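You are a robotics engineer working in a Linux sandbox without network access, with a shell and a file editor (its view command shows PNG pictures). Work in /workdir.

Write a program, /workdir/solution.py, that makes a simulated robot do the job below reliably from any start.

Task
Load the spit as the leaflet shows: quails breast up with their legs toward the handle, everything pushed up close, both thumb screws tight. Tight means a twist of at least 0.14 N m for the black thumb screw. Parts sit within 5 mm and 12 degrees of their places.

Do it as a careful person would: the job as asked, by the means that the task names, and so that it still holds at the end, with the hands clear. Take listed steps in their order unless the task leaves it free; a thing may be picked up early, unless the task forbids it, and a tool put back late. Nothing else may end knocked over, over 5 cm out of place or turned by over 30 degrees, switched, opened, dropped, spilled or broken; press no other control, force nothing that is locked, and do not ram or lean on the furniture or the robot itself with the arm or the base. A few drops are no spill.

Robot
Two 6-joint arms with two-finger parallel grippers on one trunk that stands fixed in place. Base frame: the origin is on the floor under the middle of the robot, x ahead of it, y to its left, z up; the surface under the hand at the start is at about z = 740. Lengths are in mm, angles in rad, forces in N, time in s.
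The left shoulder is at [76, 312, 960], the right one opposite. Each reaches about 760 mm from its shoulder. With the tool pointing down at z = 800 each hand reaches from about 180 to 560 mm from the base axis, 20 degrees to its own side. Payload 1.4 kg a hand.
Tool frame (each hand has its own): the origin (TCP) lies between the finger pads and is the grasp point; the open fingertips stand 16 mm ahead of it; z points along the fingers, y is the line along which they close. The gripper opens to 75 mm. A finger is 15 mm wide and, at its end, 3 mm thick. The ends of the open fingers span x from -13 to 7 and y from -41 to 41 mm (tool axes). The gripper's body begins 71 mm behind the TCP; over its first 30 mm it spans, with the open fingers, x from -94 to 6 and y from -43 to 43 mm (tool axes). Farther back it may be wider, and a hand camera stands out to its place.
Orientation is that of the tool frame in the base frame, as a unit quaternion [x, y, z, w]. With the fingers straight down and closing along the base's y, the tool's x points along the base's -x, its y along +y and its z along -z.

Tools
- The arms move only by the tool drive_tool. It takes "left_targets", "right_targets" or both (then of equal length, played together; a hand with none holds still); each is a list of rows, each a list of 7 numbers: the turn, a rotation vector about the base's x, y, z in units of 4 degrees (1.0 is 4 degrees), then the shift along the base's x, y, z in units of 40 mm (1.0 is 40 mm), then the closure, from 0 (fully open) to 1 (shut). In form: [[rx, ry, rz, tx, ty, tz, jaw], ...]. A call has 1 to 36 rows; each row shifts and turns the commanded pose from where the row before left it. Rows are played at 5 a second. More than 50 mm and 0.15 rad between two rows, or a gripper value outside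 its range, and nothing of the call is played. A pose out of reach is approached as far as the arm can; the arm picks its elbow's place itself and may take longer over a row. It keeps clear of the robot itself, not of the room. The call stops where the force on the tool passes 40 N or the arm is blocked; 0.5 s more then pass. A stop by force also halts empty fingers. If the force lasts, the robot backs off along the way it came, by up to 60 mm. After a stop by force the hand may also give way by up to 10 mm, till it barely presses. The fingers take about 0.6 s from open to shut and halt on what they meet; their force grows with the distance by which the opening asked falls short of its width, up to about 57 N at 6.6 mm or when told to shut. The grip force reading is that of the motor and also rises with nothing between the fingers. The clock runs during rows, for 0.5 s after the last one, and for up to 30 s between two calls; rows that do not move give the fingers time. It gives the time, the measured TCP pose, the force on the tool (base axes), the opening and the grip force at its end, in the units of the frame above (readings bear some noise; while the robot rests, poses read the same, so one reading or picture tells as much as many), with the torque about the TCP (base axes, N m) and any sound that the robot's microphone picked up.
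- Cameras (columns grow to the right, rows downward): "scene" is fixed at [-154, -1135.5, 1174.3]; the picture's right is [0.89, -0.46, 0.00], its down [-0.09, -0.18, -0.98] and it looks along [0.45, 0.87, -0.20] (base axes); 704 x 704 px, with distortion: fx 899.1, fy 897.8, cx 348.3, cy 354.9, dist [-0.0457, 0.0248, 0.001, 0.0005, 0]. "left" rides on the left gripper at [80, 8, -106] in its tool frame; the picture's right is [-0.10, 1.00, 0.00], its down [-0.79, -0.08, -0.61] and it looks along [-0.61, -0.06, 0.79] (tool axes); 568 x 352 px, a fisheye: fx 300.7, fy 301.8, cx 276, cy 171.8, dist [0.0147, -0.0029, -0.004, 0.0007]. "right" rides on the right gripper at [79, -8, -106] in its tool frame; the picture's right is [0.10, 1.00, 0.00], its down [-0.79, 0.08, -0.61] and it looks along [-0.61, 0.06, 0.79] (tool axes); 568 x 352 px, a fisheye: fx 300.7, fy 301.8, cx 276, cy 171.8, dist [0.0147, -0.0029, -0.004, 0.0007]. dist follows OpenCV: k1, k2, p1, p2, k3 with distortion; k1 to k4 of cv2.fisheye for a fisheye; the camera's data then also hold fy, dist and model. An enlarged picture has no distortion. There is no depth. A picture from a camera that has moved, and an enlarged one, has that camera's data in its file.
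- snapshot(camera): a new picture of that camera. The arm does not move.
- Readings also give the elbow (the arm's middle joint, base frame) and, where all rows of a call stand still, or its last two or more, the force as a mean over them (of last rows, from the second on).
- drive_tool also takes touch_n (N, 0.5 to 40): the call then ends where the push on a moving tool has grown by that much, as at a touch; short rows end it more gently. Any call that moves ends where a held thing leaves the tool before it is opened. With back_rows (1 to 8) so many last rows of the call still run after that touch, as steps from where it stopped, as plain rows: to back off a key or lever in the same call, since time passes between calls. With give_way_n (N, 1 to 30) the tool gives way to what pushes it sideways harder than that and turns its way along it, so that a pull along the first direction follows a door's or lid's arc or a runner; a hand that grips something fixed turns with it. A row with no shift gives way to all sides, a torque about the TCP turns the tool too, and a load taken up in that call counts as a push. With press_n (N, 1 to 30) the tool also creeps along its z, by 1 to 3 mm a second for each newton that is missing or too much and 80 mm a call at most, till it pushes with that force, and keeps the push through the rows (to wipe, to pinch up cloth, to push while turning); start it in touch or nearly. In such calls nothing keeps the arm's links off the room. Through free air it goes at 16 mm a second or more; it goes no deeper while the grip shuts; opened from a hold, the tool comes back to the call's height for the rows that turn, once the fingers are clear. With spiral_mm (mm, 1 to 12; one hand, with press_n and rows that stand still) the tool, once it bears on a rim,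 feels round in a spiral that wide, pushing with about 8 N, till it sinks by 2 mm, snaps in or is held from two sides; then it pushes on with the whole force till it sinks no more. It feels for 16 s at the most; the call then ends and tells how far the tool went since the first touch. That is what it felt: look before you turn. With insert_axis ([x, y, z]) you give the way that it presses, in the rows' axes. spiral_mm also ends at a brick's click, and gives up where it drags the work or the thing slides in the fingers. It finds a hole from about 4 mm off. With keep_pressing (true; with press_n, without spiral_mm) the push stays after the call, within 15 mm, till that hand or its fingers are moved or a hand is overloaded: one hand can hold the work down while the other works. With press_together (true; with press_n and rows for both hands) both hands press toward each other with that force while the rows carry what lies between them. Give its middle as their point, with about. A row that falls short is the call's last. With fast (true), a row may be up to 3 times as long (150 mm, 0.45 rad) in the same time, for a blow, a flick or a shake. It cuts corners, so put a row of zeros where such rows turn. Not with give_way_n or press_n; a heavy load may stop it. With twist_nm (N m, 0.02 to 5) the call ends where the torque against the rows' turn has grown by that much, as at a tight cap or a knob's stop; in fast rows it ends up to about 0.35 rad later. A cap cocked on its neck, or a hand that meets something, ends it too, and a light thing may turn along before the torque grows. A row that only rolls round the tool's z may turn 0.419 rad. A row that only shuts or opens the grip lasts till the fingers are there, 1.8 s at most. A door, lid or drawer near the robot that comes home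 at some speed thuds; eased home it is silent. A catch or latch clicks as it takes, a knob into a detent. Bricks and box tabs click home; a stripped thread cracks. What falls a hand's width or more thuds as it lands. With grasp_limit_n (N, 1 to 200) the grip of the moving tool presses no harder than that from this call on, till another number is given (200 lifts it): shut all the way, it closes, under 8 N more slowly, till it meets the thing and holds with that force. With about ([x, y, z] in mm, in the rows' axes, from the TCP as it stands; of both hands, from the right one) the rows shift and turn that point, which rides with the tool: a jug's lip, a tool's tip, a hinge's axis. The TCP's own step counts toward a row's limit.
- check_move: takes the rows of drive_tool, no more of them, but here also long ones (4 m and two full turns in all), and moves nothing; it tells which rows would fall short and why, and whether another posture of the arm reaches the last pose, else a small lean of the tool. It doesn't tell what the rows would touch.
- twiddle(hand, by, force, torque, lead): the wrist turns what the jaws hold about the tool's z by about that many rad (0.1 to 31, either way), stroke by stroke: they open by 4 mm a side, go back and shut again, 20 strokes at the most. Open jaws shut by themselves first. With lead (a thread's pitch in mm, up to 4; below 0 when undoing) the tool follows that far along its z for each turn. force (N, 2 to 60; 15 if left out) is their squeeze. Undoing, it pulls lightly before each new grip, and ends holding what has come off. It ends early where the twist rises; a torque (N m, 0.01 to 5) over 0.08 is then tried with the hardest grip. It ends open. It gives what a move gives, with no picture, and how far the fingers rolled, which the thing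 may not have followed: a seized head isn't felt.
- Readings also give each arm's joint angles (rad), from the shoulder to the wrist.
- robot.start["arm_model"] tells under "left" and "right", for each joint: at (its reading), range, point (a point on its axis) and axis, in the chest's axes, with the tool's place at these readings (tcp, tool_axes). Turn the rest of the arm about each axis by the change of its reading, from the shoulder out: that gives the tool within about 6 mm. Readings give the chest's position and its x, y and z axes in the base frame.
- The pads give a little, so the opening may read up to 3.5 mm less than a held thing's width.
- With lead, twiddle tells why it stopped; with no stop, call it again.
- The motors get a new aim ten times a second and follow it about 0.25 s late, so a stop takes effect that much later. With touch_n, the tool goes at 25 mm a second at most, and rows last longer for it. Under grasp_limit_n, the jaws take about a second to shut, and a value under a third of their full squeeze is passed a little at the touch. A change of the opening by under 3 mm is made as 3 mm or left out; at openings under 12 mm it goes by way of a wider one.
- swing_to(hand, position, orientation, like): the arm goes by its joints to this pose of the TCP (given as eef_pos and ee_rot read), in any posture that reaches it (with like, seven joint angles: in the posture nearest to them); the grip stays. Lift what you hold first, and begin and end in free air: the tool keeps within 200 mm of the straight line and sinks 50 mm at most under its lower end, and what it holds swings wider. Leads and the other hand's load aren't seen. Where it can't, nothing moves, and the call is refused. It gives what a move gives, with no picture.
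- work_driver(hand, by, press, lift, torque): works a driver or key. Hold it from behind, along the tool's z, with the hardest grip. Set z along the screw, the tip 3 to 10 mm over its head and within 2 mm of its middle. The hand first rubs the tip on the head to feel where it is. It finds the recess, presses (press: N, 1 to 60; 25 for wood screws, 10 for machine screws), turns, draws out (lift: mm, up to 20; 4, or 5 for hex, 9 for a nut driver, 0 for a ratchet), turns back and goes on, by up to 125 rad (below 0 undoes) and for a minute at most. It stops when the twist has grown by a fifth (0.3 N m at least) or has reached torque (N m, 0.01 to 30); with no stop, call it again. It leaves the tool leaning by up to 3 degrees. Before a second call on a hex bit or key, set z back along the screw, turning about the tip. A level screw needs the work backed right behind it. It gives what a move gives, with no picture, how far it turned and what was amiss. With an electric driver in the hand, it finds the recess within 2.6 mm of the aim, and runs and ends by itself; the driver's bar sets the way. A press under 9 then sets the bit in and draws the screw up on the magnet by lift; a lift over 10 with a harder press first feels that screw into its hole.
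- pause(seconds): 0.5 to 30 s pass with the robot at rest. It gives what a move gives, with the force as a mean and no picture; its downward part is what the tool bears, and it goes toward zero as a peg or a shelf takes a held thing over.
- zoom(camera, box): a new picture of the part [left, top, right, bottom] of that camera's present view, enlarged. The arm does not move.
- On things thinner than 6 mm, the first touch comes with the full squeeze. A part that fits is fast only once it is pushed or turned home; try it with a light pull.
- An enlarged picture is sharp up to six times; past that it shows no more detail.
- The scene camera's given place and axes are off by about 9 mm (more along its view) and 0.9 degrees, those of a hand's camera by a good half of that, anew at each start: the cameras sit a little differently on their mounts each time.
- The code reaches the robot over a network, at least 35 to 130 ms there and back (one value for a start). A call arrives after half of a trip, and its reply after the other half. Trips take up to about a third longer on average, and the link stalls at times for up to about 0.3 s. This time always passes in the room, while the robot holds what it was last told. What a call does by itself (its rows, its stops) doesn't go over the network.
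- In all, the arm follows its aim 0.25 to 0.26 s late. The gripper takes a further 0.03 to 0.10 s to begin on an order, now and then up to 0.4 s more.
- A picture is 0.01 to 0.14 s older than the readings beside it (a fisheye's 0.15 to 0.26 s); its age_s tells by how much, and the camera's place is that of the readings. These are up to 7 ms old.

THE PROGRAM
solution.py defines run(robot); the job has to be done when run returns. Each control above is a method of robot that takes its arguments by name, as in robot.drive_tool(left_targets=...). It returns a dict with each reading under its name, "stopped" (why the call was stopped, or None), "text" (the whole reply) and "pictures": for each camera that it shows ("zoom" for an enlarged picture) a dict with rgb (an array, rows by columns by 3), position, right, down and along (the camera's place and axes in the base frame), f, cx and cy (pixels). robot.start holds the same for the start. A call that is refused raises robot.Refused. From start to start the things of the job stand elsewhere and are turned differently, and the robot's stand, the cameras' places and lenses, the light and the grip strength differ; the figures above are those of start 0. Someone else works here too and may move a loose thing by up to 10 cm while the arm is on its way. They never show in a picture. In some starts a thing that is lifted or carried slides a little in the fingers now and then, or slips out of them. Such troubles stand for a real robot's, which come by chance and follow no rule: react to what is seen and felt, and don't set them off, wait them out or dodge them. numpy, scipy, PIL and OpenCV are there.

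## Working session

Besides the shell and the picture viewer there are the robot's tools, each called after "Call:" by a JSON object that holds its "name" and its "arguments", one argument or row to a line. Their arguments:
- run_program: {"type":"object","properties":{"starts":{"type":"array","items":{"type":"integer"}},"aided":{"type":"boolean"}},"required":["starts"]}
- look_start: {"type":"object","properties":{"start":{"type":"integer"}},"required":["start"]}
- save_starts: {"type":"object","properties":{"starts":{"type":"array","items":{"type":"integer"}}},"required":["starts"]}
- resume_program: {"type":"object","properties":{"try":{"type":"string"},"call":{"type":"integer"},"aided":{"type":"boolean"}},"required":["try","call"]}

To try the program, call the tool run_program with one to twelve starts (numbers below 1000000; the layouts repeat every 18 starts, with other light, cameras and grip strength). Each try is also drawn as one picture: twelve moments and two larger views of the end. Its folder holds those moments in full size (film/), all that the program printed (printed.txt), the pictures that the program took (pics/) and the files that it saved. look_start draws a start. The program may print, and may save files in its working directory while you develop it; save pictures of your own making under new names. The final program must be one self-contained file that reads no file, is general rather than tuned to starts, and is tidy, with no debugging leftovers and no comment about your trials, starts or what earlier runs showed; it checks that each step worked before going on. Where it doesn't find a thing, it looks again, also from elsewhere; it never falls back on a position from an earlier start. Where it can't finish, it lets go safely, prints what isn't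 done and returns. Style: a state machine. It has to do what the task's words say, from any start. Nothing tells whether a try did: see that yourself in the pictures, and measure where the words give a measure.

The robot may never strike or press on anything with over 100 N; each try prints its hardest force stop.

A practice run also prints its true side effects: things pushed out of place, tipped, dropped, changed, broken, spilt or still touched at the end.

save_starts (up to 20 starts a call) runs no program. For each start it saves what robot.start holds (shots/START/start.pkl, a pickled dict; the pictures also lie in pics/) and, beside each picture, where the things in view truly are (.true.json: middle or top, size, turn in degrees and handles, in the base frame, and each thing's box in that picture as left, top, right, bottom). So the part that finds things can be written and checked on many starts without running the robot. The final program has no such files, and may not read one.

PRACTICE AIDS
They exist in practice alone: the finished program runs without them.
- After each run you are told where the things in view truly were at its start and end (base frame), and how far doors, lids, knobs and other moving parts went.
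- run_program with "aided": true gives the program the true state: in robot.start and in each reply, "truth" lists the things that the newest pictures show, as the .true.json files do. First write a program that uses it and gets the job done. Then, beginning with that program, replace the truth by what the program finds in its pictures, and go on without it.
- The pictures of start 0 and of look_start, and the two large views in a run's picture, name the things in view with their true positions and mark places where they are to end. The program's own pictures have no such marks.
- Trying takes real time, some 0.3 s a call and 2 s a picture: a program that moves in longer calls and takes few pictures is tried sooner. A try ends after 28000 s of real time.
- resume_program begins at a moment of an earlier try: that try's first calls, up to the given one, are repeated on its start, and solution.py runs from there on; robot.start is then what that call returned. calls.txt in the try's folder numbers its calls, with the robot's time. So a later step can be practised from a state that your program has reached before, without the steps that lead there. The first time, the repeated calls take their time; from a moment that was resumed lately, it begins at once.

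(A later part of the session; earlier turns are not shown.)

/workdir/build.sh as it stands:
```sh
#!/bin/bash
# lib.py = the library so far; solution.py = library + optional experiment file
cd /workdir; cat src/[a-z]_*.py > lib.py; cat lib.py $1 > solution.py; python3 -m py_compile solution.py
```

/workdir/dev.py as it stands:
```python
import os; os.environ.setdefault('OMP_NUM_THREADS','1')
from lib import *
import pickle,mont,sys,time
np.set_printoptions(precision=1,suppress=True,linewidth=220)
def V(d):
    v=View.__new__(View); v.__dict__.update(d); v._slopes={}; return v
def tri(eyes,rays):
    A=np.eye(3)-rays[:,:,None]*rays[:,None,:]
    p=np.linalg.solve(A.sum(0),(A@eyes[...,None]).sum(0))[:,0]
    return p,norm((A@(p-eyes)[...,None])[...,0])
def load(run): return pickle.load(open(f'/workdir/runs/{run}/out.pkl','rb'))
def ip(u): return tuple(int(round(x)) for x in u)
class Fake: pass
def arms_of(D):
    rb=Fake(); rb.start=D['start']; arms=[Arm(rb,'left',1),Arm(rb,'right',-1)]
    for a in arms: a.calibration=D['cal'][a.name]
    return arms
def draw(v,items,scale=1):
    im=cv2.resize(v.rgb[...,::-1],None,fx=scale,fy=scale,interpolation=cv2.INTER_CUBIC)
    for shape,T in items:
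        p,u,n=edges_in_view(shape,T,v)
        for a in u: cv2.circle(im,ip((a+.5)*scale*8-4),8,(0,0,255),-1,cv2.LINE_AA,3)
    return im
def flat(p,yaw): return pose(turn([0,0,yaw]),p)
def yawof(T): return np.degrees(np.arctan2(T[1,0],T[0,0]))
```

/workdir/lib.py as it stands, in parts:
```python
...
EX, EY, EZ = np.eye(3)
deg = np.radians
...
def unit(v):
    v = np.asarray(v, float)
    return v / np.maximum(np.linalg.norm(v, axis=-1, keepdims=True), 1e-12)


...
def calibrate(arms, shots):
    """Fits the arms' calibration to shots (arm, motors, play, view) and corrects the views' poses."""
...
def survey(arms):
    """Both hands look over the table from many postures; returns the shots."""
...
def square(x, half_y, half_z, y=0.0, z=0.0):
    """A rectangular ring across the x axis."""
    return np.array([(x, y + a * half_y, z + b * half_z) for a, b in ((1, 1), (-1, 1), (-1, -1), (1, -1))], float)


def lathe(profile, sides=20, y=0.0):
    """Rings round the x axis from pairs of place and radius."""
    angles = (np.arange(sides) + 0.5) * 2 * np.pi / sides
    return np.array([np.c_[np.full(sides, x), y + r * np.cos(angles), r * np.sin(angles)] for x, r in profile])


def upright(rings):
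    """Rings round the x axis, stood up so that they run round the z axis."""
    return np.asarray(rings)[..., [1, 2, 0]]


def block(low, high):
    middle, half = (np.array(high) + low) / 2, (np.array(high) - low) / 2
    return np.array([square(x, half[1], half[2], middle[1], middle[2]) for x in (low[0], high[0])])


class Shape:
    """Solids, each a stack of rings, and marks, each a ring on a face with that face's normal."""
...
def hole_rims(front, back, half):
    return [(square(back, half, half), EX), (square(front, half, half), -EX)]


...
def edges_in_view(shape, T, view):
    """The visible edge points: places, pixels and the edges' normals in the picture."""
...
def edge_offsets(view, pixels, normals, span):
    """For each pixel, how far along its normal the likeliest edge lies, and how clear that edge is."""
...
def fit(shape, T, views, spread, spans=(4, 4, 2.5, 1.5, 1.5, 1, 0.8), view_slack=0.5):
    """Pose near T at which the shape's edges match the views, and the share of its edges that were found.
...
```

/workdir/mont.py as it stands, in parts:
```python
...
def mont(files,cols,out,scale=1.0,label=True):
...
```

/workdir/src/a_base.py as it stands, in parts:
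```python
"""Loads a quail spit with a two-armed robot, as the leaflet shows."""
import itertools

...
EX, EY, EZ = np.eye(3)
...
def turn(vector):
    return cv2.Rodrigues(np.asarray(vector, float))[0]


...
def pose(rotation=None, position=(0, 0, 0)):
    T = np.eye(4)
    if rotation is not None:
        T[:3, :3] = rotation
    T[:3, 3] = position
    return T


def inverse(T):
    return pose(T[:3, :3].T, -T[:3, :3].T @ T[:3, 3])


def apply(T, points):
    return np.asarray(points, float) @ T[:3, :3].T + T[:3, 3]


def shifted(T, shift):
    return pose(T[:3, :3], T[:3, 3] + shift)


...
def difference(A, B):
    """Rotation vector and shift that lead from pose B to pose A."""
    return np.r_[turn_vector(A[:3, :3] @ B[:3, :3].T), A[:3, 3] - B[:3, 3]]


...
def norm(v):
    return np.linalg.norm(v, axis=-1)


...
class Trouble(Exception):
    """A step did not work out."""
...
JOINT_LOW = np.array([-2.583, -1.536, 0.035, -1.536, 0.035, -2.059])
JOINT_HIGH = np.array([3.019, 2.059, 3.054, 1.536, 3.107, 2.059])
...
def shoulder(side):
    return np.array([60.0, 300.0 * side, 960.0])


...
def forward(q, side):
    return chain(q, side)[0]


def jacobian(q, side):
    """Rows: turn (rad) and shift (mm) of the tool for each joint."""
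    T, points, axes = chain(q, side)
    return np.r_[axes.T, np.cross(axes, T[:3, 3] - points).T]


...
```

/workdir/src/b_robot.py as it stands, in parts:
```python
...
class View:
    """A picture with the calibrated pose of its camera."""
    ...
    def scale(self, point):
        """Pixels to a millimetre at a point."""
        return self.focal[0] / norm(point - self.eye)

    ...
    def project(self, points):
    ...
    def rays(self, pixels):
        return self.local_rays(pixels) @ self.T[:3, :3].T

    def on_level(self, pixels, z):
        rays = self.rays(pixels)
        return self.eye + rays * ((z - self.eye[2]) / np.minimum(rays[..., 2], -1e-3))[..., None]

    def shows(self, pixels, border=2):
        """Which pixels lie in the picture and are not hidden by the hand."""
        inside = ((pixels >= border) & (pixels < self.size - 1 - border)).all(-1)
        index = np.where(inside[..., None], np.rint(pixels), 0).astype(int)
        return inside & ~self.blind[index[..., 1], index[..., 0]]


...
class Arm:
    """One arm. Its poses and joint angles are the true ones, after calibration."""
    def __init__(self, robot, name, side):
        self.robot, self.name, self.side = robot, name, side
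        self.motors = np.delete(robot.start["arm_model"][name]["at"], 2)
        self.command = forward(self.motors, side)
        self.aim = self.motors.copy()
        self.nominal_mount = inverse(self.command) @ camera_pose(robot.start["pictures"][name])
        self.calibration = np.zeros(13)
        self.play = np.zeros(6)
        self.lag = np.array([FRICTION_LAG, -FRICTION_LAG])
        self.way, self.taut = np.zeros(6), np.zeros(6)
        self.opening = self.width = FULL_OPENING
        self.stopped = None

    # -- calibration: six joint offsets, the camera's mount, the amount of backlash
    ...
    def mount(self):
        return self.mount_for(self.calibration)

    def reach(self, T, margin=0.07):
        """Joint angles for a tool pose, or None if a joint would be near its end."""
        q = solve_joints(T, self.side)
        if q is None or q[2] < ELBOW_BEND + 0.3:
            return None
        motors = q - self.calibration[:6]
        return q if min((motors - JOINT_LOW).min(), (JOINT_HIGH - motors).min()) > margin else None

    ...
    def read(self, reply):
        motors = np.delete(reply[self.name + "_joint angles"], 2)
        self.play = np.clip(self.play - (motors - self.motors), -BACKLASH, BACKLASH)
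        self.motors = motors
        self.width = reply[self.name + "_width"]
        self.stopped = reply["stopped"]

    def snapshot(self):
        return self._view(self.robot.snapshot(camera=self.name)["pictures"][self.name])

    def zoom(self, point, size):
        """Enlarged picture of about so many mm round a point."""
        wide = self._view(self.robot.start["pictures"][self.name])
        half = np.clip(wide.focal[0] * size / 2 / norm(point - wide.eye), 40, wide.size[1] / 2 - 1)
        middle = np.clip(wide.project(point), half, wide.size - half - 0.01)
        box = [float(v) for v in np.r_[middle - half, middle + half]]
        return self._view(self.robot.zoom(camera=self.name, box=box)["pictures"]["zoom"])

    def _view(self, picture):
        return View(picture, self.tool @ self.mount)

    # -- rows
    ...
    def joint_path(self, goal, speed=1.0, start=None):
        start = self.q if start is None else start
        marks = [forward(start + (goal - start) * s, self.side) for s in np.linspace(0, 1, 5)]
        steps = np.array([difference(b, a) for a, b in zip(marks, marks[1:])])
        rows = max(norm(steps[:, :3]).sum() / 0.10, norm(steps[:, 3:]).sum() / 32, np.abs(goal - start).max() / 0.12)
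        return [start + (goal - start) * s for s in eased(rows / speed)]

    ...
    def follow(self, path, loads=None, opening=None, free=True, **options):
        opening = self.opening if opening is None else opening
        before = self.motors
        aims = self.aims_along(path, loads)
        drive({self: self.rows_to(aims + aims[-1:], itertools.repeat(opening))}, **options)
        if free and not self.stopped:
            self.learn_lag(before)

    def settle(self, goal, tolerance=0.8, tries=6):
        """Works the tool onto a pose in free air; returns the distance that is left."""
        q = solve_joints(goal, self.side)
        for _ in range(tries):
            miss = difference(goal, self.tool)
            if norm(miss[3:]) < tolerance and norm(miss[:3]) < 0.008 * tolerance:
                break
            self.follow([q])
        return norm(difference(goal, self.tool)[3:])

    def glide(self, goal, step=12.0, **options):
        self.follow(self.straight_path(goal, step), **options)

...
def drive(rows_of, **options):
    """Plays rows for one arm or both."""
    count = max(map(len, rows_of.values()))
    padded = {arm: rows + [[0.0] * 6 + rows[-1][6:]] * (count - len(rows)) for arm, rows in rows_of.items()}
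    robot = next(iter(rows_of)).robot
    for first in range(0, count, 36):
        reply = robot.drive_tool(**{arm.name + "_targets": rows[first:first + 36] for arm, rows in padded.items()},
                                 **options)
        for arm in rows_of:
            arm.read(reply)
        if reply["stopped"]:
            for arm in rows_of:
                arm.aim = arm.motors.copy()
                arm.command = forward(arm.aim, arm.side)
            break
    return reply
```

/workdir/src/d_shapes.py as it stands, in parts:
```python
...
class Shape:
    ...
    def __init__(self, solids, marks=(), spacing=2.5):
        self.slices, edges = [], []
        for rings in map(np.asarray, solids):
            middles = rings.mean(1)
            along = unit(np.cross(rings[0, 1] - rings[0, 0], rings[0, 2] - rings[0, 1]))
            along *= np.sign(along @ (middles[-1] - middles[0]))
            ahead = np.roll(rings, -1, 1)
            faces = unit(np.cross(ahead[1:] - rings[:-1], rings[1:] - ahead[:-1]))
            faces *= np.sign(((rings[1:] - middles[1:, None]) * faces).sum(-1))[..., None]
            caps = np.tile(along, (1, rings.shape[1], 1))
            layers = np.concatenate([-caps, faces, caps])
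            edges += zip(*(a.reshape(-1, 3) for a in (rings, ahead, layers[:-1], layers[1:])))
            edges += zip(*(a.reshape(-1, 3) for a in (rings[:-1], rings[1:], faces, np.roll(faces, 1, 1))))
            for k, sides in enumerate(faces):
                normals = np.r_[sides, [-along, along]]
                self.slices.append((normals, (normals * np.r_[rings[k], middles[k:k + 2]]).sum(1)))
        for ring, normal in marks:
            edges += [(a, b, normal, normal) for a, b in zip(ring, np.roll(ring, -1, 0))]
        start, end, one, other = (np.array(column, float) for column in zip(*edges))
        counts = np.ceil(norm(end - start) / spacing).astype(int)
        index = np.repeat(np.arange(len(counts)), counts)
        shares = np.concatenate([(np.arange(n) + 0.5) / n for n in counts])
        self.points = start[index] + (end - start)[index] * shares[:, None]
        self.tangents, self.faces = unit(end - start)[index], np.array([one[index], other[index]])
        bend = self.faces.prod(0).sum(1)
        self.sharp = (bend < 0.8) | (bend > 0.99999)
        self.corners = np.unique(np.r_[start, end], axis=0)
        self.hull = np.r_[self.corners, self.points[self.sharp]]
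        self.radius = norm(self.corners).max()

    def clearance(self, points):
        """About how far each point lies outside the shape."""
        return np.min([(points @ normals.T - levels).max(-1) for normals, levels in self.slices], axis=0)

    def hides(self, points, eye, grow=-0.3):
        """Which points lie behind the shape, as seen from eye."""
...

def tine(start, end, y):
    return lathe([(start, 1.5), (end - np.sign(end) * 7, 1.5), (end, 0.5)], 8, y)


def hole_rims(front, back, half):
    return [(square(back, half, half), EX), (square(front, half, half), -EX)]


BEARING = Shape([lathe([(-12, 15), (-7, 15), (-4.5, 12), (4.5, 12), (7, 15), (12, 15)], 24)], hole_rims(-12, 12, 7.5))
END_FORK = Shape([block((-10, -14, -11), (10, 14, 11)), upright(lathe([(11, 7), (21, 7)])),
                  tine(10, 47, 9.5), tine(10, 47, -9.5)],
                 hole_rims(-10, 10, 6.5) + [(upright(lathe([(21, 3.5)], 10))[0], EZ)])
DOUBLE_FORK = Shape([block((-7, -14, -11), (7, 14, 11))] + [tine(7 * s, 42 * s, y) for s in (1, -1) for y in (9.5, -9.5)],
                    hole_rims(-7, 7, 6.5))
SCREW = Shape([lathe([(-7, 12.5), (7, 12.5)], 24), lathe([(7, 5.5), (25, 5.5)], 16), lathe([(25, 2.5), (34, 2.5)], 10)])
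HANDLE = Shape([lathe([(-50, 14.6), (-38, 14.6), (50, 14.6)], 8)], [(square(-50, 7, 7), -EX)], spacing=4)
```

View /workdir/v/a.png

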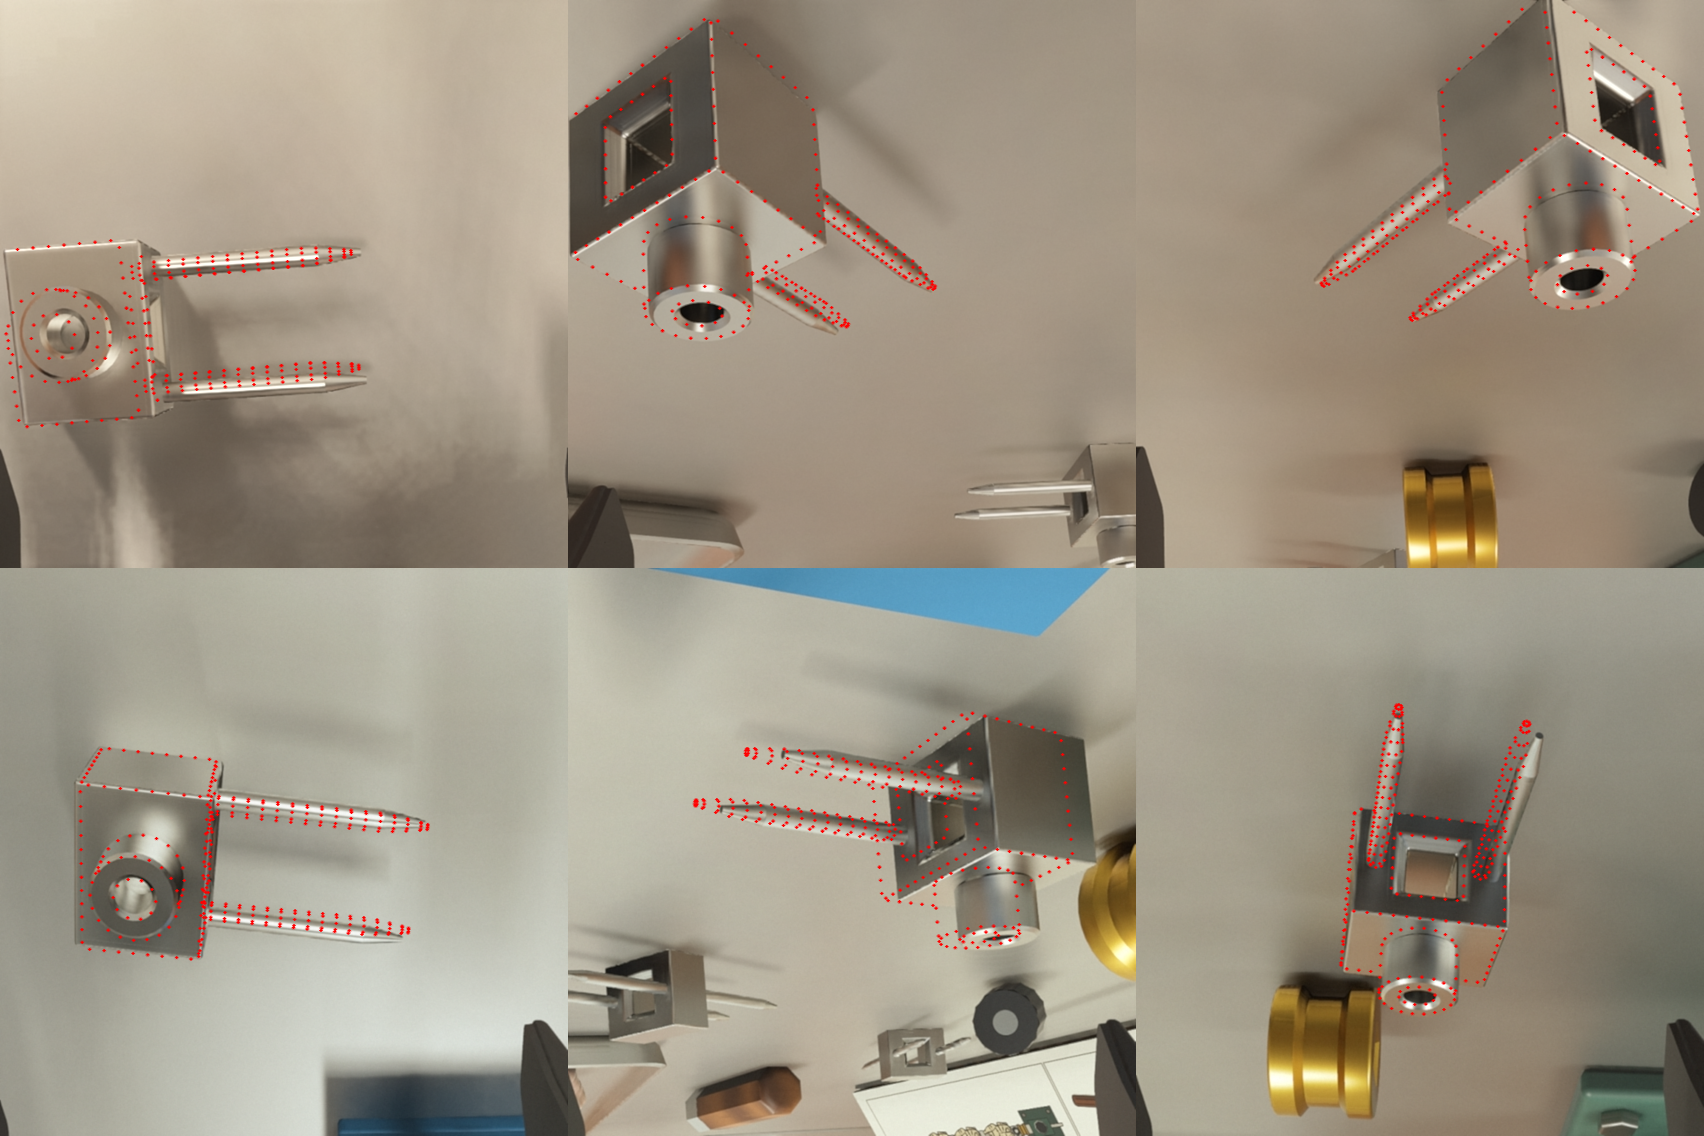

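```bash
cd /workdir && cat >> dev.py <<'E'
def fit_each(shape,T,vs,spread):
    """fit per view shifts by moving each camera sideways"""
    out=[]
    for v in vs:
        Ti,f=fit(shape,T,[v],[1e-3]*3+[6,6,6],spans=(6,6,4,2.5,1.5,1,.8),view_slack=.01)
        d=Ti[:3,3]-T[:3,3]; ray=unit(T[:3,3]-v.eye); out.append(((d-ray*(d@ray)),d@ray,f))
    return out
def edge_score(shape,T,vs):
    tot=0;n=0
    for v in vs:
        Ti,_=fit(shape,T,[v],[.01]*3+[2,2,2],spans=(1.5,.8,.6),view_slack=.01)
        p,u,nn=edges_in_view(shape,Ti,v); s=v.scale(T[:3,3]); o,c=edge_offsets(v,u,nn,1.0*s)
        tot+=(c*np.exp(-(o/s/.35)**2)).sum(); n+=len(o)
    return tot/n
def tune(make,p,sets,step=.5,rounds=2):
    p=dict(p); sc=lambda p:np.mean([edge_score(make(**p),T,vs) for T,vs in sets]); best=sc(p)
    for r in range(rounds):
        for k in p:
            for s in (step,-step):
                while True:
                    q=dict(p); q[k]+=s; v=sc(q)
                    if v<=best: break
                    p,best=q,v
        print(round(best,3),p,flush=True); step/=2
    return p
E
cat > t13.py <<'E'
from dev import *
def make(L,ty,tl,br,hr,tr,bh):
    t=lambda y:lathe([(L,tr),(tl-7,tr),(tl,.5)],8,y)
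    return Shape([block((-L,-14,-11),(L,14,11)),upright(lathe([(11,br),(21,br)])),t(ty),t(-ty)],hole_rims(-L,L,hr)+[(upright(lathe([(21,bh)],10))[0],EZ)])
p=dict(L=10.5,ty=10.5,tl=46.5,br=7,hr=6.5,tr=1.5,bh=3.5)
sets=[]
for run,T in (('007_start8',flat([296,184,750],deg(-17))),('007_start6',flat([355,249.4,744.3],deg(172)))):
    D=load(run); vs=[V(c[2]) for c in D['close'] if 'end fork' in c[0]]
    T,f=fit(make(**p),T,vs,[.03,.03,.2,10,10,10],spans=(6,6,4,4,2.5,1.5,1.5,1,.8,.8),view_slack=2); print(f,T[:3,3],yawof(T))
    for o in fit_each(make(**p),T,vs,0): print(o)
    sets.append((T,vs))
p=tune(make,p,sets[:1])
E
python3 t13.py
```

```text
0.7642559636833114 [296.5 183.6 749.8] -18.248160915545387
(array([ 1.3, -0.4, -0.3]), np.float64(-0.1447930744380166), np.float64(0.8126952110797842))
(array([0.2, 0.1, 0. ]), np.float64(-0.2357233949996545), np.float64(0.7402317426255911))
(array([-0.3,  0.5,  0.1]), np.float64(0.0559687901739008), np.float64(0.7760541823710706))
0.7181328088317628 [355.3 250.2 744. ] 171.2636540360217
(array([-2. , -0.8, -0.6]), np.float64(0.14266474306831928), np.float64(0.8247022944488135))
(array([1.2, 0.4, 0.9]), np.float64(-0.4525420548019148), np.float64(0.7113760987186863))
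(array([-0.4, -0.2, -0.6]), np.float64(1.0461038290808444), np.float64(0.6673425905407734))
0.625 {'L': 11.0, 'ty': 10.5, 'tl': 46.5, 'br': 7, 'hr': 7.0, 'tr': 1.5, 'bh': 3.0}
0.625 {'L': 11.0, 'ty': 10.5, 'tl': 46.5, 'br': 7, 'hr': 7.0, 'tr': 1.5, 'bh': 3.25}
```

```bash
cd /workdir && cat > t13.py <<'E'
from dev import *
ims=[]
def go(make,p,run,key,inits,spread,sel=slice(None),step=.5):
    D=load(run); vs=[V(c[2]) for c in D['close'] if key in c[0]][sel]
    T,f=max([fit(make(**p),T,vs,spread,spans=(8,8,6,4,2.5,1.5,1,.8),view_slack=1.) for T in inits],key=lambda r:r[1])
    p=tune(make,p,[(T,vs)],step,2)
    T,f=fit(make(**p),T,vs,spread,view_slack=1.); print(key,f,T[:3,3],T[:3,0]*100,T[:3,1]*100)
    ims.extend(draw(v,[(make(**p),T)]) for v in vs[:3])
    return p,T
def bearing(a,b,r,h): return Shape([lathe([(-12,15),(-a,15),(-b,r),(b,r),(a,15),(12,15)],24)],hole_rims(-12,12,h))
go(bearing,dict(a=7,b=4.5,r=12,h=7.5),'007_start8','bearing',[flat([437.5,225,750.6],deg(-68))],[.2,.05,.2,5,5,5])
def screw(k,kr,s,sr,tr): return Shape([lathe([(-k,kr),(k,kr)],24),lathe([(k,sr),(s,sr)],16),lathe([(s,tr),(41-k,tr)],10)])
D=load('007_start8'); P=[c[1] for c in D['close'] if 'screw' in c[0]][0]; print([t for t in D['truth'] if 'screw' in t['name']],P)
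go(screw,dict(k=7,kr=12.25,s=25,sr=5.5,tr=2.5),'007_start8','screw',[flat(P+[-14,3,-4],deg(a)) for a in range(0,360,30)],[.01,.2,.3,10,10,10])
def stand(cl,cr,w,d,top,kz,kh,kr,px,py,pz): 
    return Shape([lathe([(-cl,cr),(0,cr)],24),[square(0,4,4),square(80,4,4)],block((-cl-d,-w,-pz),(-cl,w,top)),block((-cl-d/2-px,-py,-90),(-cl-d/2+px,py,-pz)),upright(lathe([(kz,kr),(kz+kh,kr)],8))-[cl+d/2,0,0]],spacing=4)
go(stand,dict(cl=12,cr=11,w=18,d=44,top=20,kz=30,kh=10,kr=16,px=40,py=40,pz=80),'007_start8','stand',[flat([516,y,z],deg(-90)) for y in (335,345) for z in (820,830)],[.02,.02,.02,10,10,10],step=2)
mont.mont(ims,3,'v/a.png',.9)
E
python3 t13.py
```

```text
0.583 {'a': 6.0, 'b': 5.0, 'r': 11.5, 'h': 6.0}
0.609 {'a': 6.0, 'b': 4.75, 'r': 11.0, 'h': 6.25}
bearing 0.7476402228698097 [436.1 225.2 752.3] [ 39.5 -91.9  -0.4] [91.6 39.4 -7.5]
[{'name': 'black thumb screw', 'centre': [392.0, 358.0, 753.0], 'size': [25.0, 25.0, 41.0], 'yaw': -89.0, 'tilt': 90, 'foot_top_z': [736.0, 769.0]}, {'name': 'black thumb screw', 'centre': [425.0, 310.0, 753.0], 'size': [25.0, 25.0, 41.0], 'yaw': 173.0, 'tilt': 90, 'foot_top_z': [735.0, 770.0]}, {'name': 'thumb screw holder', 'centre': [340.0, 415.0, 749.0], 'size': [110.0, 50.0, 18.0], 'yaw': -90.0, 'tilt': 0, 'foot_top_z': [740.0, 758.0]}] [392. 358. 753.]
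0.283 {'k': 7, 'kr': 12.25, 's': 25, 'sr': 5.5, 'tr': 2.5}
0.284 {'k': 7, 'kr': 12.25, 's': 25, 'sr': 5.75, 'tr': 2.5}
screw 0.34962987120114486 [373.1 360.8 749.7] [99.9 -0.6 -4.1] [  0.6 100.    0. ]
0.308 {'cl': 12, 'cr': 9, 'w': 18, 'd': 44, 'top': 20, 'kz': 28, 'kh': 12, 'kr': 20, 'px': 44, 'py': 40, 'pz': 80}
0.312 {'cl': 12, 'cr': 9, 'w': 18, 'd': 44, 'top': 20, 'kz': 27.0, 'kh': 12, 'kr': 19.0, 'px': 44, 'py': 40, 'pz': 80}
stand 0.3531883868665314 [517.  346.5 830.2] [   1.2 -100.    -0.8] [100.    1.3  -2. ]
```

View /workdir/v/a.png

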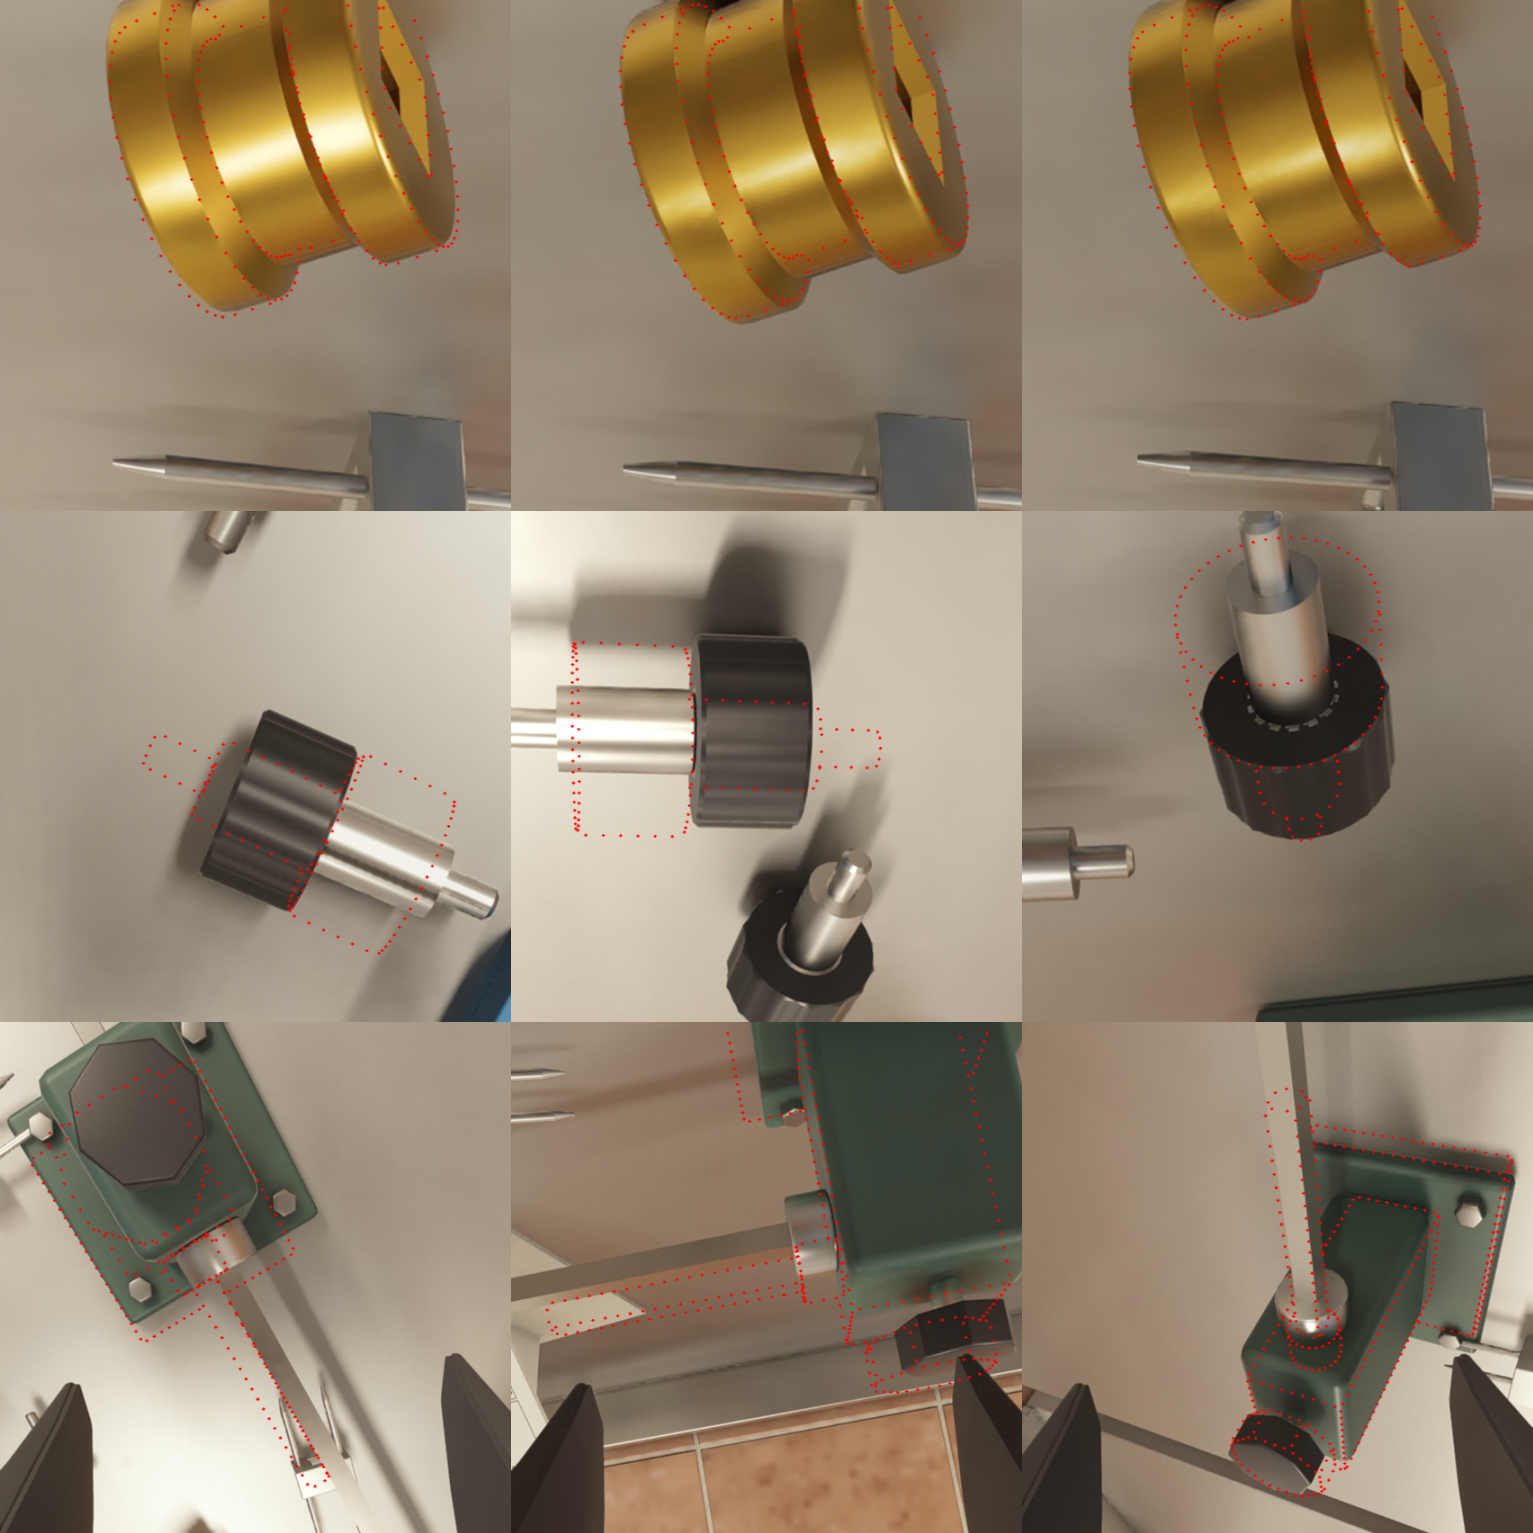

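```bash
cd /workdir && cat > t14.py <<'E'
from dev import *
D=load('007_start8'); vs=[V(c[2]) for c in D['close'] if 'stand' in c[0]]
def P(**k):
    e=[];r=[]
    for n,u in k.items():
        i='ABC'.index(n); e.append(vs[i].eye); r.append(vs[i].rays((np.array(u)-[511*i,1022])/.9))
    return tri(np.array(e),np.array(r))
print('knob',*P(A=(137,1110),B=(957,1345),C=(1273,1460)))
print('collar',*P(A=(224,1270),B=(795,1235),C=(1308,1295)))
print('bolt',*P(A=(140,1290),C=(1469,1215)),*P(A=(284,1202),C=(1469,1215)))
A=vs[0]
for u in ((8,1112),(135,1322),(317,1215)): print('plate',A.on_level((np.array(u)-[0,1022])/.9,746))
for u in ((40,1080),(150,1260),(255,1195)): print('top',A.on_level((np.array(u)-[0,1022])/.9,845))
for u in ((68,1090),(205,1130),(165,1038),(110,1182)): print('knob',A.on_level((np.array(u)-[0,1022])/.9,865))
E
python3 t14.py
```

```text
knob [524.7 392.5 860.3] [0.7 1.5 1. ]
collar [524.5 347.4 814.9] [0.8 1.2 1.3]
bolt [486.1 357.3 750.3] [0.6 0.6] [523.8 361.  747.5] [37.4 37.4]
plate [476.4 445.8 746. ]
plate [476.5 346.2 746. ]
plate [571.9 346.6 746. ]
top [505.2 416.2 845. ]
top [506.6 360.2 845. ]
top [543.5 360.9 845. ]
knob [512.2 404.3 865. ]
knob [538.1 379.7 865. ]
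knob [539.9 402.5 865. ]
knob [509.7 380.9 865. ]
```

```bash
cd /workdir && python3 - <<'E'
s=open('src/d_shapes.py').read()
a=s.index("def tine(")
s=s[:a]+'''def tine(start, end, y):
    return lathe([(start, 1.5), (end - np.sign(end) * 7, 1.5), (end, 0.5)], 8, y)


def hole_rims(half_length, half):
    return [(square(half_length, half, half), EX), (square(-half_length, half, half), -EX)]


def finger(side):
    return Shape([upright([square(z, (6.5 - back) / 2, thick / 2, (6.5 + back) / 2, side * thick / 2)
                           for z, back, thick in ((16, -5, 3), (-11, -32, 8), (-33, -65, 15), (-44, -94, 21),
                                                  (-75, -94, 24))])], spacing=5)


# Parts: x runs along the hole (for a screw: toward its tip) and z is up.
BEARING = Shape([lathe([(-12, 15), (-6.5, 15), (-4.5, 11.5), (4.5, 11.5), (6.5, 15), (12, 15)], 24)], hole_rims(12, 6.5))
END_FORK = Shape([block((-11, -14, -11), (11, 14, 11)), upright(lathe([(11, 7), (21, 7)])),
                  tine(11, 46, 10.5), tine(11, 46, -10.5)],
                 hole_rims(11, 7) + [(upright(lathe([(21, 3.25)], 10))[0], EZ)])
DOUBLE_FORK = Shape([block((-7, -14, -11), (7, 14, 11))] +
                    [tine(7 * way, 42 * way, y) for way in (1, -1) for y in (10.5, -10.5)], hole_rims(7, 7))
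SCREW = Shape([lathe([(-7, 12.3), (7, 12.3)], 24), lathe([(7, 5.5), (25, 5.5)], 16), lathe([(25, 2.5), (34, 2.5)], 10)])
HANDLE = Shape([lathe([(-50, 14.6), (-38, 14.6), (50, 14.6)], 8)], [(square(-50, 7, 7), -EX)], spacing=4)
QUAIL = Shape([lathe([(-47, 15), (-35, 27), (25, 28), (47, 16)], 10)], spacing=6)

# Furniture. The stand's origin is the middle of its collar's face; x runs along the rod.
ROD_HEIGHT, ROD_LENGTH, POINT_LENGTH = 80.0, 440.0, 20.0
STAND = Shape([lathe([(-12, 11), (0, 11)]), block((-72, -20, -70), (-12, 20, 20)), block((-100, -48, -80), (0, 48, -70)),
               upright(lathe([(33, 18), (45, 18)], 8)) - [45, 0, 0]], spacing=5)
ROD = Shape([[square(0, 4, 4), square(ROD_LENGTH - POINT_LENGTH, 4, 4), square(ROD_LENGTH, 0.4, 0.4)]], spacing=4)
HOLDER = Shape([block((-55, -25, -9), (55, 25, 9))], spacing=6)
TRAY = Shape([block((-200, -57.5, -7), (200, 57.5, -3))] +
             [block((-200, y - 2, -3), (200, y + 2, 7)) for y in (-55.5, 55.5)] +
             [block((x - 2, -57.5, -3), (x + 2, 57.5, 7)) for x in (-198, 198)], spacing=10)
LEAFLET = Shape([[np.array([(x, -96, -132), (x, 96, -132), (x, 96, 132), (x, 40, 132)], float) for x in (-210, 210)]],
                spacing=15)

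# The robot: its base in the base frame, its hand in the tool frame.
ROBOT_BASE = Shape([block((-200, -465, 600), (160, 465, 862)), block((-200, -70, 862), (60, 70, 1400))] +
                   [block((-10, y - 65, 862), (125, y + 65, 1000)) for y in (-300, 300)], spacing=25)
FINGERS = {1: finger(1), -1: finger(-1)}
PALM = Shape([block((-94, -43, -101), (7, 43, -71)), upright(lathe([(-200, 32), (-101, 32)], 8)) - [44, 0, 0],
              block((-20, -12, -122), (75, 12, -108)), block((66, -24, -130), (102, 24, -94))], spacing=10)
'''
s=s.replace("        self.radius = norm(self.corners).max()\n","        self.low, self.high = self.corners.min(0), self.corners.max(0)\n")
s=s.replace('''    def clearance(self, points):
        """About how far each point lies outside the shape."""
        return np.min([(points @ normals.T - levels).max(-1) for normals, levels in self.slices], axis=0)
''','''    def clearance(self, points, enough):
        """About how far the nearest point lies outside the shape, if that is less than enough."""
        near = points[((points > self.low - enough) & (points < self.high + enough)).all(1)]
        if not len(near):
            return enough
        return min(enough, *((near @ normals.T - levels).max(1).min() for normals, levels in self.slices))
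''')
open('src/d_shapes.py','w').write(s)

s=open('src/b_robot.py').read()
s=s.replace('''        if reply["stopped"]:
            for arm in rows_of:
                arm.aim = arm.motors.copy()
                arm.command = forward(arm.aim, arm.side)
            break
''','''        if reply["stopped"] or any("out of reach" in key for key in reply):
            for arm in rows_of:
                arm.lose_aim(reply["stopped"] or "out of reach")
            break
''')
s=s.replace('''    def snapshot(self):''','''    def lose_aim(self, reason):
        """After a stop the robot aims at where the arm stands; that is known only roughly until the next swing."""
        self.stopped, self.in_step = reason, False
        self.aim, self.taut = self.motors.copy(), np.zeros(6)
        self.command = forward(self.aim, self.side)

    def regain_aim(self):
        """Gives the robot an absolute aim, so that its rows count from a known pose again."""
        self.aim, self.taut = np.clip(self.motors, JOINT_LOW + 0.03, JOINT_HIGH - 0.03), np.zeros(6)
        self.command = forward(self.aim, self.side)
        try:
            self.read(self.robot.swing_to(hand=self.name, position=self.command[:3, 3].tolist(),
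                                          orientation=Rotation.from_matrix(self.command[:3, :3]).as_quat().tolist(),
                                          like=np.insert(self.aim, 2, 0).tolist()))
            self.in_step = True
        except self.robot.Refused:
            pass

    def snapshot(self):''')
s=s.replace("        self.stopped = None\n","        self.stopped, self.in_step = None, True\n        self.held = None\n")
a=s.index("    def settle"); b=s.index("    def glide")
s=s[:a]+'''    def settle(self, goal, tolerance=1.0, tries=6, loose=None):
        """Works the tool onto a pose in free air, moving as few joints as will do, since each one sticks and slips.

        Along the direction loose the place matters little. Returns the miss that is left."""
        weights = np.diag([90.0, 90.0, 90.0, 1.0, 1.0, 1.0])
        if loose is not None:
            weights[3:, 3:] -= 0.75 * np.outer(loose, loose)
        for attempt in range(tries + 1):
            miss = weights @ difference(goal, self.tool)
            if norm(miss) < tolerance or attempt == tries:
                return norm(miss)
            effects = weights @ jacobian(self.q, self.side)
            options = []
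            for chosen in itertools.product((0, 1), repeat=6):
                step = np.linalg.lstsq(effects * chosen, miss, rcond=1e-6)[0]
                scatter = np.where(np.sign(step) == self.taut, 0.0018, 0.003) + np.maximum(0.004 - np.abs(step), 0)
                options.append((norm(miss - effects @ step) ** 2 + ((effects * chosen * scatter) ** 2).sum(), step))
            self.follow([self.q + min(options[1:], key=lambda option: option[0])[1]])

'''+s[b:]
open('src/b_robot.py','w').write(s)
E
cat > src/f_world.py <<'E'

# ---------------------------------------------------------------------------
# The room as far as it is known, and moves that keep clear of it
# ---------------------------------------------------------------------------
class Thing:
    def __init__(self, name, shape, T):
        self.name, self.shape = name, shape
        self.put(T)

    def put(self, T):
        self.T = T
        corners = apply(T, self.shape.corners)
        self.low, self.high = corners.min(0), corners.max(0)

    @property
    def place(self):
        return self.T[:3, 3]

    def gap(self, other, enough):
        if (self.low > other.high + enough).any() or (other.low > self.high + enough).any():
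            return enough
        T = inverse(self.T) @ other.T
        return min(self.shape.clearance(apply(T, other.shape.hull), enough),
                   other.shape.clearance(apply(inverse(T), self.shape.hull), enough))


def hand_at(T, opening):
    return [Thing("finger", FINGERS[side], T @ pose(None, EY * side * opening / 2)) for side in (1, -1)] + [
        Thing("palm", PALM, T)]


PARKED = np.array([-0.95, -0.1, 1.85, 1.3, 1.57, -0.5])
READY = np.array([-0.1, -0.05, 1.75, 1.2, 1.57, 0.0])
ROOMY = 14.0


class World:
    def __init__(self):
        self.things = [Thing("robot", ROBOT_BASE, np.eye(4))]
        self.table = 740.0

    def gap(self, pieces, skip=(), enough=ROOMY):
        """The least distance from the pieces to the table and to the things that are not skipped."""
        least = min(enough, *(piece.low[2] - self.table for piece in pieces))
        for thing in self.things:
            if thing not in skip:
                for piece in pieces:
                    least = min(least, piece.gap(thing, max(least, 0.0)))
        return least

    def arm_gap(self, arm, q, enough=ROOMY):
        T = forward(q, arm.side)
        pieces, skip = hand_at(T, arm.width), ()
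        if arm.held:
            thing, grasp = arm.held
            pieces, skip = pieces + [Thing(thing.name, thing.shape, T @ inverse(grasp))], (thing,)
        return self.gap(pieces, skip, enough)

    def route(self, arm, goal):
        """Joint postures that lead to the goal with room to spare."""
        ends = [arm.q, goal]
        stops = ends + [READY]
        for q in ends:
            T = forward(q, arm.side)
            inward = unit((shoulder(arm.side) - T[:3, 3]) * [1, 1, 0])
            for shift in (-50 * T[:3, 2], 50 * EZ + 15 * inward, 120 * EZ + 50 * inward, 30 * EZ + 90 * inward):
                stops.append(arm.reach(shifted(T, shift)))
        stops = [q for q in stops if q is not None]
        room = [min(ROOMY, self.arm_gap(arm, q)) for q in stops]
        usable = [k for k in range(2, len(stops)) if room[k] > min(room[:2]) - 1]

        def length(a, b):
            return norm((stops[a] - stops[b]) * [500, 500, 400, 250, 200, 110])

        @functools.cache
        def clear(a, b):
            way = length(a, b)
            for share in np.linspace(0, 1, int(way / 22) + 3)[1:-1]:
                needed = min(ROOMY, room[a] + 0.08 * way * share, room[b] + 0.08 * way * (1 - share)) - 1
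                if self.arm_gap(arm, stops[a] + (stops[b] - stops[a]) * share) < needed:
                    return False
            return True

        ways = [(0, *via, 1) for count in range(4) for via in itertools.permutations(usable, count)]
        for way in sorted(ways, key=lambda way: sum(60 + length(a, b) for a, b in zip(way, way[1:]))):
            if all(clear(a, b) for a, b in zip(way, way[1:])):
                return [stops[k] for k in way]
        raise Trouble("no clear way for the %s arm" % arm.name)

    def travel(self, arm, goal):
        for _ in range(3):
            stops = self.route(arm, goal)
            arm.follow([q for a, b in zip(stops, stops[1:]) for q in arm.joint_path(b, start=a)])
            if arm.in_step:
                return
            arm.regain_aim()
        raise Trouble("the %s arm does not get to where it is sent" % arm.name)

    def hidden(self, point, eye, target):
        return any(thing.shape.hides(apply(inverse(thing.T), point[None]), apply(inverse(thing.T), eye), 3)[0]
                   for thing in self.things if thing not in target)

    def viewpoint(self, arm, point, target=(), unlike=(), distance=190.0):
        """A posture in which the hand's camera sees a point, from another side than along the lines in unlike."""
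        options = []
        for roll, tilt, toward, far in itertools.product(np.arange(-2.4, 2.5, 0.4), (0.0, 0.3, 0.6),
                                                         np.arange(6) * np.pi / 3, (1.0, 1.35, 1.8)):
            if tilt == 0 and toward > 0:
                continue
            R = turn(tilt * np.array([np.cos(toward), np.sin(toward), 0])) @ turn(roll * EZ) @ np.diag([-1.0, 1, -1])
            line = R @ arm.mount[:3, :3] @ unit([0, -0.27, 1])
            eye = point - line * distance * far
            q = arm.reach(pose(R, eye - R @ arm.mount[:3, 3]), 0.1)
            if q is not None:
                alike = max([line @ other for other in unlike], default=0)
                options.append((0.25 * norm(q - arm.q) + 1.2 * far + 6 * max(alike - 0.7, 0) + max(line[2] + 0.75, 0) * 4,
                                q, eye))
        for _, q, eye in sorted(options, key=lambda option: option[0]):
            if self.arm_gap(arm, q, 22) >= 22 and not self.hidden(point, eye, target):
                return q
        raise Trouble("the %s hand finds no place to look from" % arm.name)

    def look(self, arm, point, size, count, target=(), views=()):
        """Enlarged views of a point from several sides."""
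        views = list(views)
        for _ in range(count):
            self.travel(arm, self.viewpoint(arm, point, target, [unit(point - view.eye) for view in views]))
            views.append(arm.zoom(point, size))
        return views
E
sed -i 's/^import itertools/import functools\nimport itertools/' src/a_base.py
python3 - <<'E'
s=open('/workdir/src/b_robot.py').read()
s=s.replace('''        return View(picture, self.tool @ self.mount)
''','''        view = View(picture, self.tool @ self.mount)
        view.cover(hand_at(self.tool, self.width))
        return view
''')
s=s.replace('''    def shows(self''','''    def cover(self, things, border=1.2):
        """Marks the part of the picture that things take up as blind."""
        mask = self.blind.astype(np.uint8)
        for thing in things:
            for corners in thing.shape.pieces:
                corners = apply(thing.T, corners)
                if ((corners - self.eye) @ self.T[:3, 2]).min() > 10:
                    hull = cv2.convexHull(np.clip(self.project(corners), -9000, 9000).astype(np.int32))
                    cv2.fillConvexPoly(mask, hull, 1)
                    cv2.polylines(mask, [hull], True, 1, 1 + int(2 * border * self.scale(thing.place)))
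        self.blind = mask > 0

    def shows(self''')
open('/workdir/src/b_robot.py','w').write(s)
s=open('/workdir/src/d_shapes.py').read()
s=s.replace("self.slices, edges = [], []","self.slices, self.pieces, edges = [], [], []").replace("                normals = np.r_[sides, [-along, along]]\n","                normals = np.r_[sides, [-along, along]]\n                self.pieces.append(rings[k:k + 2].reshape(-1, 3))\n")
open('/workdir/src/d_shapes.py','w').write(s)
E
cat > exp_common.py <<'E'

import pickle,time,os,sys
np.set_printoptions(precision=1,suppress=True,linewidth=220)
def vdump(v): return {k:x for k,x in v.__dict__.items() if k!='_slopes'}
def flat(p,yaw): return pose(turn([0,0,yaw]),p)
def show(T): return '%s x%s z%s'%(T[:3,3],np.round(T[:3,0]*57.3,1),np.round(T[:3,2]*57.3,1))
def pic(name,v,items=()):
    im=v.rgb[...,::-1].copy()
    for shape,T in items:
        for a in edges_in_view(shape,T,v)[1]: cv2.circle(im,tuple(int(x) for x in a*8),8,(0,0,255),-1,cv2.LINE_AA,3)
    cv2.imwrite(name+'.png',im)
def keep(name,arms,**k):
    rb=arms[0].robot
    for a in arms: a.robot=None
    pickle.dump(dict(arms=arms,**k),open(name,'wb'))
    for a in arms: a.robot=rb
E
cat > exp3.py <<'E'
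def run(robot):
    L,R=arms=[Arm(robot,'left',1),Arm(robot,'right',-1)]
    shots=survey(arms); calibrate(arms,shots)
    seen={}
    for t in robot.start['truth']+robot.pause(seconds=.5)['truth']: seen[(t['name'],tuple(t['centre']))]=t
    W=World(); views=[s[3] for s in shots]
    tr=lambda n:[t for t in seen.values() if n in t['name']]
    b=tr('bearing')[0]; P=np.array(b['centre']); off=np.zeros(3)
    T,f=max([fit(BEARING,flat(P+[dx,0,-5],deg(b['yaw'])),views[::2],[.03,.03,.1,10,10,10],spans=(8,5,3,2,1.5)) for dx in (-12,0,12)],key=lambda r:r[1])
    off=T[:3,3]-P; print('offset',off,f); W.table=740+off[2]
    def add(name,shape,t,yaw=0,loc=(0,0,0)):
        th=Thing(name,shape,flat(np.array(t['centre'])+off,deg(t['yaw']+yaw))@pose(None,loc)); W.things.append(th); return th
    add('bearing',BEARING,b)
    for t in tr('end fork'): add('end',END_FORK,t,0,(-17.5,0,-5))
    for t in tr('double'): add('double',DOUBLE_FORK,t)
    for t in tr('raw quail'): add('quail',QUAIL,t)
    for t in tr('handle'): add('handle',HANDLE,t)
    for t in tr('black'): add('screw',Shape([block((-35,-35,-12),(35,35,13))],spacing=8),t)
    add('tray',TRAY,tr('tray')[0]); h=add('holder',HOLDER,tr('holder')[0])
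    if tr('leaflet'): add('leaflet',LEAFLET,tr('leaflet')[0])
    else: W.things.append(Thing('leaflet',LEAFLET,flat([760,0,873],deg(-90))))
    S=flat(h.place+[191,-72,71],deg(-90)); W.things+=[Thing('stand',STAND,S),Thing('rod',ROD,S)]
    print([t.name for t in W.things])
    get=lambda n:[t for t in W.things if t.name==n]
    out=dict(close=[],truth=list(seen.values()),off=off,things=[(t.name,t.T) for t in W.things])
    W.travel(L,PARKED)
    def rec(arm,name,P,size,n,target):
        try:
            for v in W.look(arm,P,size,n,target): out['close'].append((name,P,vdump(v)))
        except Trouble as e: print(name,e)
    rec(R,'tip',apply(S,[430,0,0]),90,4,get('rod'))
    rec(R,'handle',get('handle')[0].place,130,4,get('handle'))
    rec(R,'quail',get('quail')[1].place,125,12,get('quail')[1:2]+get('tray'))
    W.travel(R,PARKED)
    rec(L,'double',get('double')[0].place,105,4,get('double')[:1])
    rec(L,'stand',S[:3,3],150,4,get('rod')+get('stand'))
    pickle.dump(out,open('out.pkl','wb'))
E
cat exp_common.py exp3.py > e.py; ./build.sh e.py
```

```text
(no output)
```

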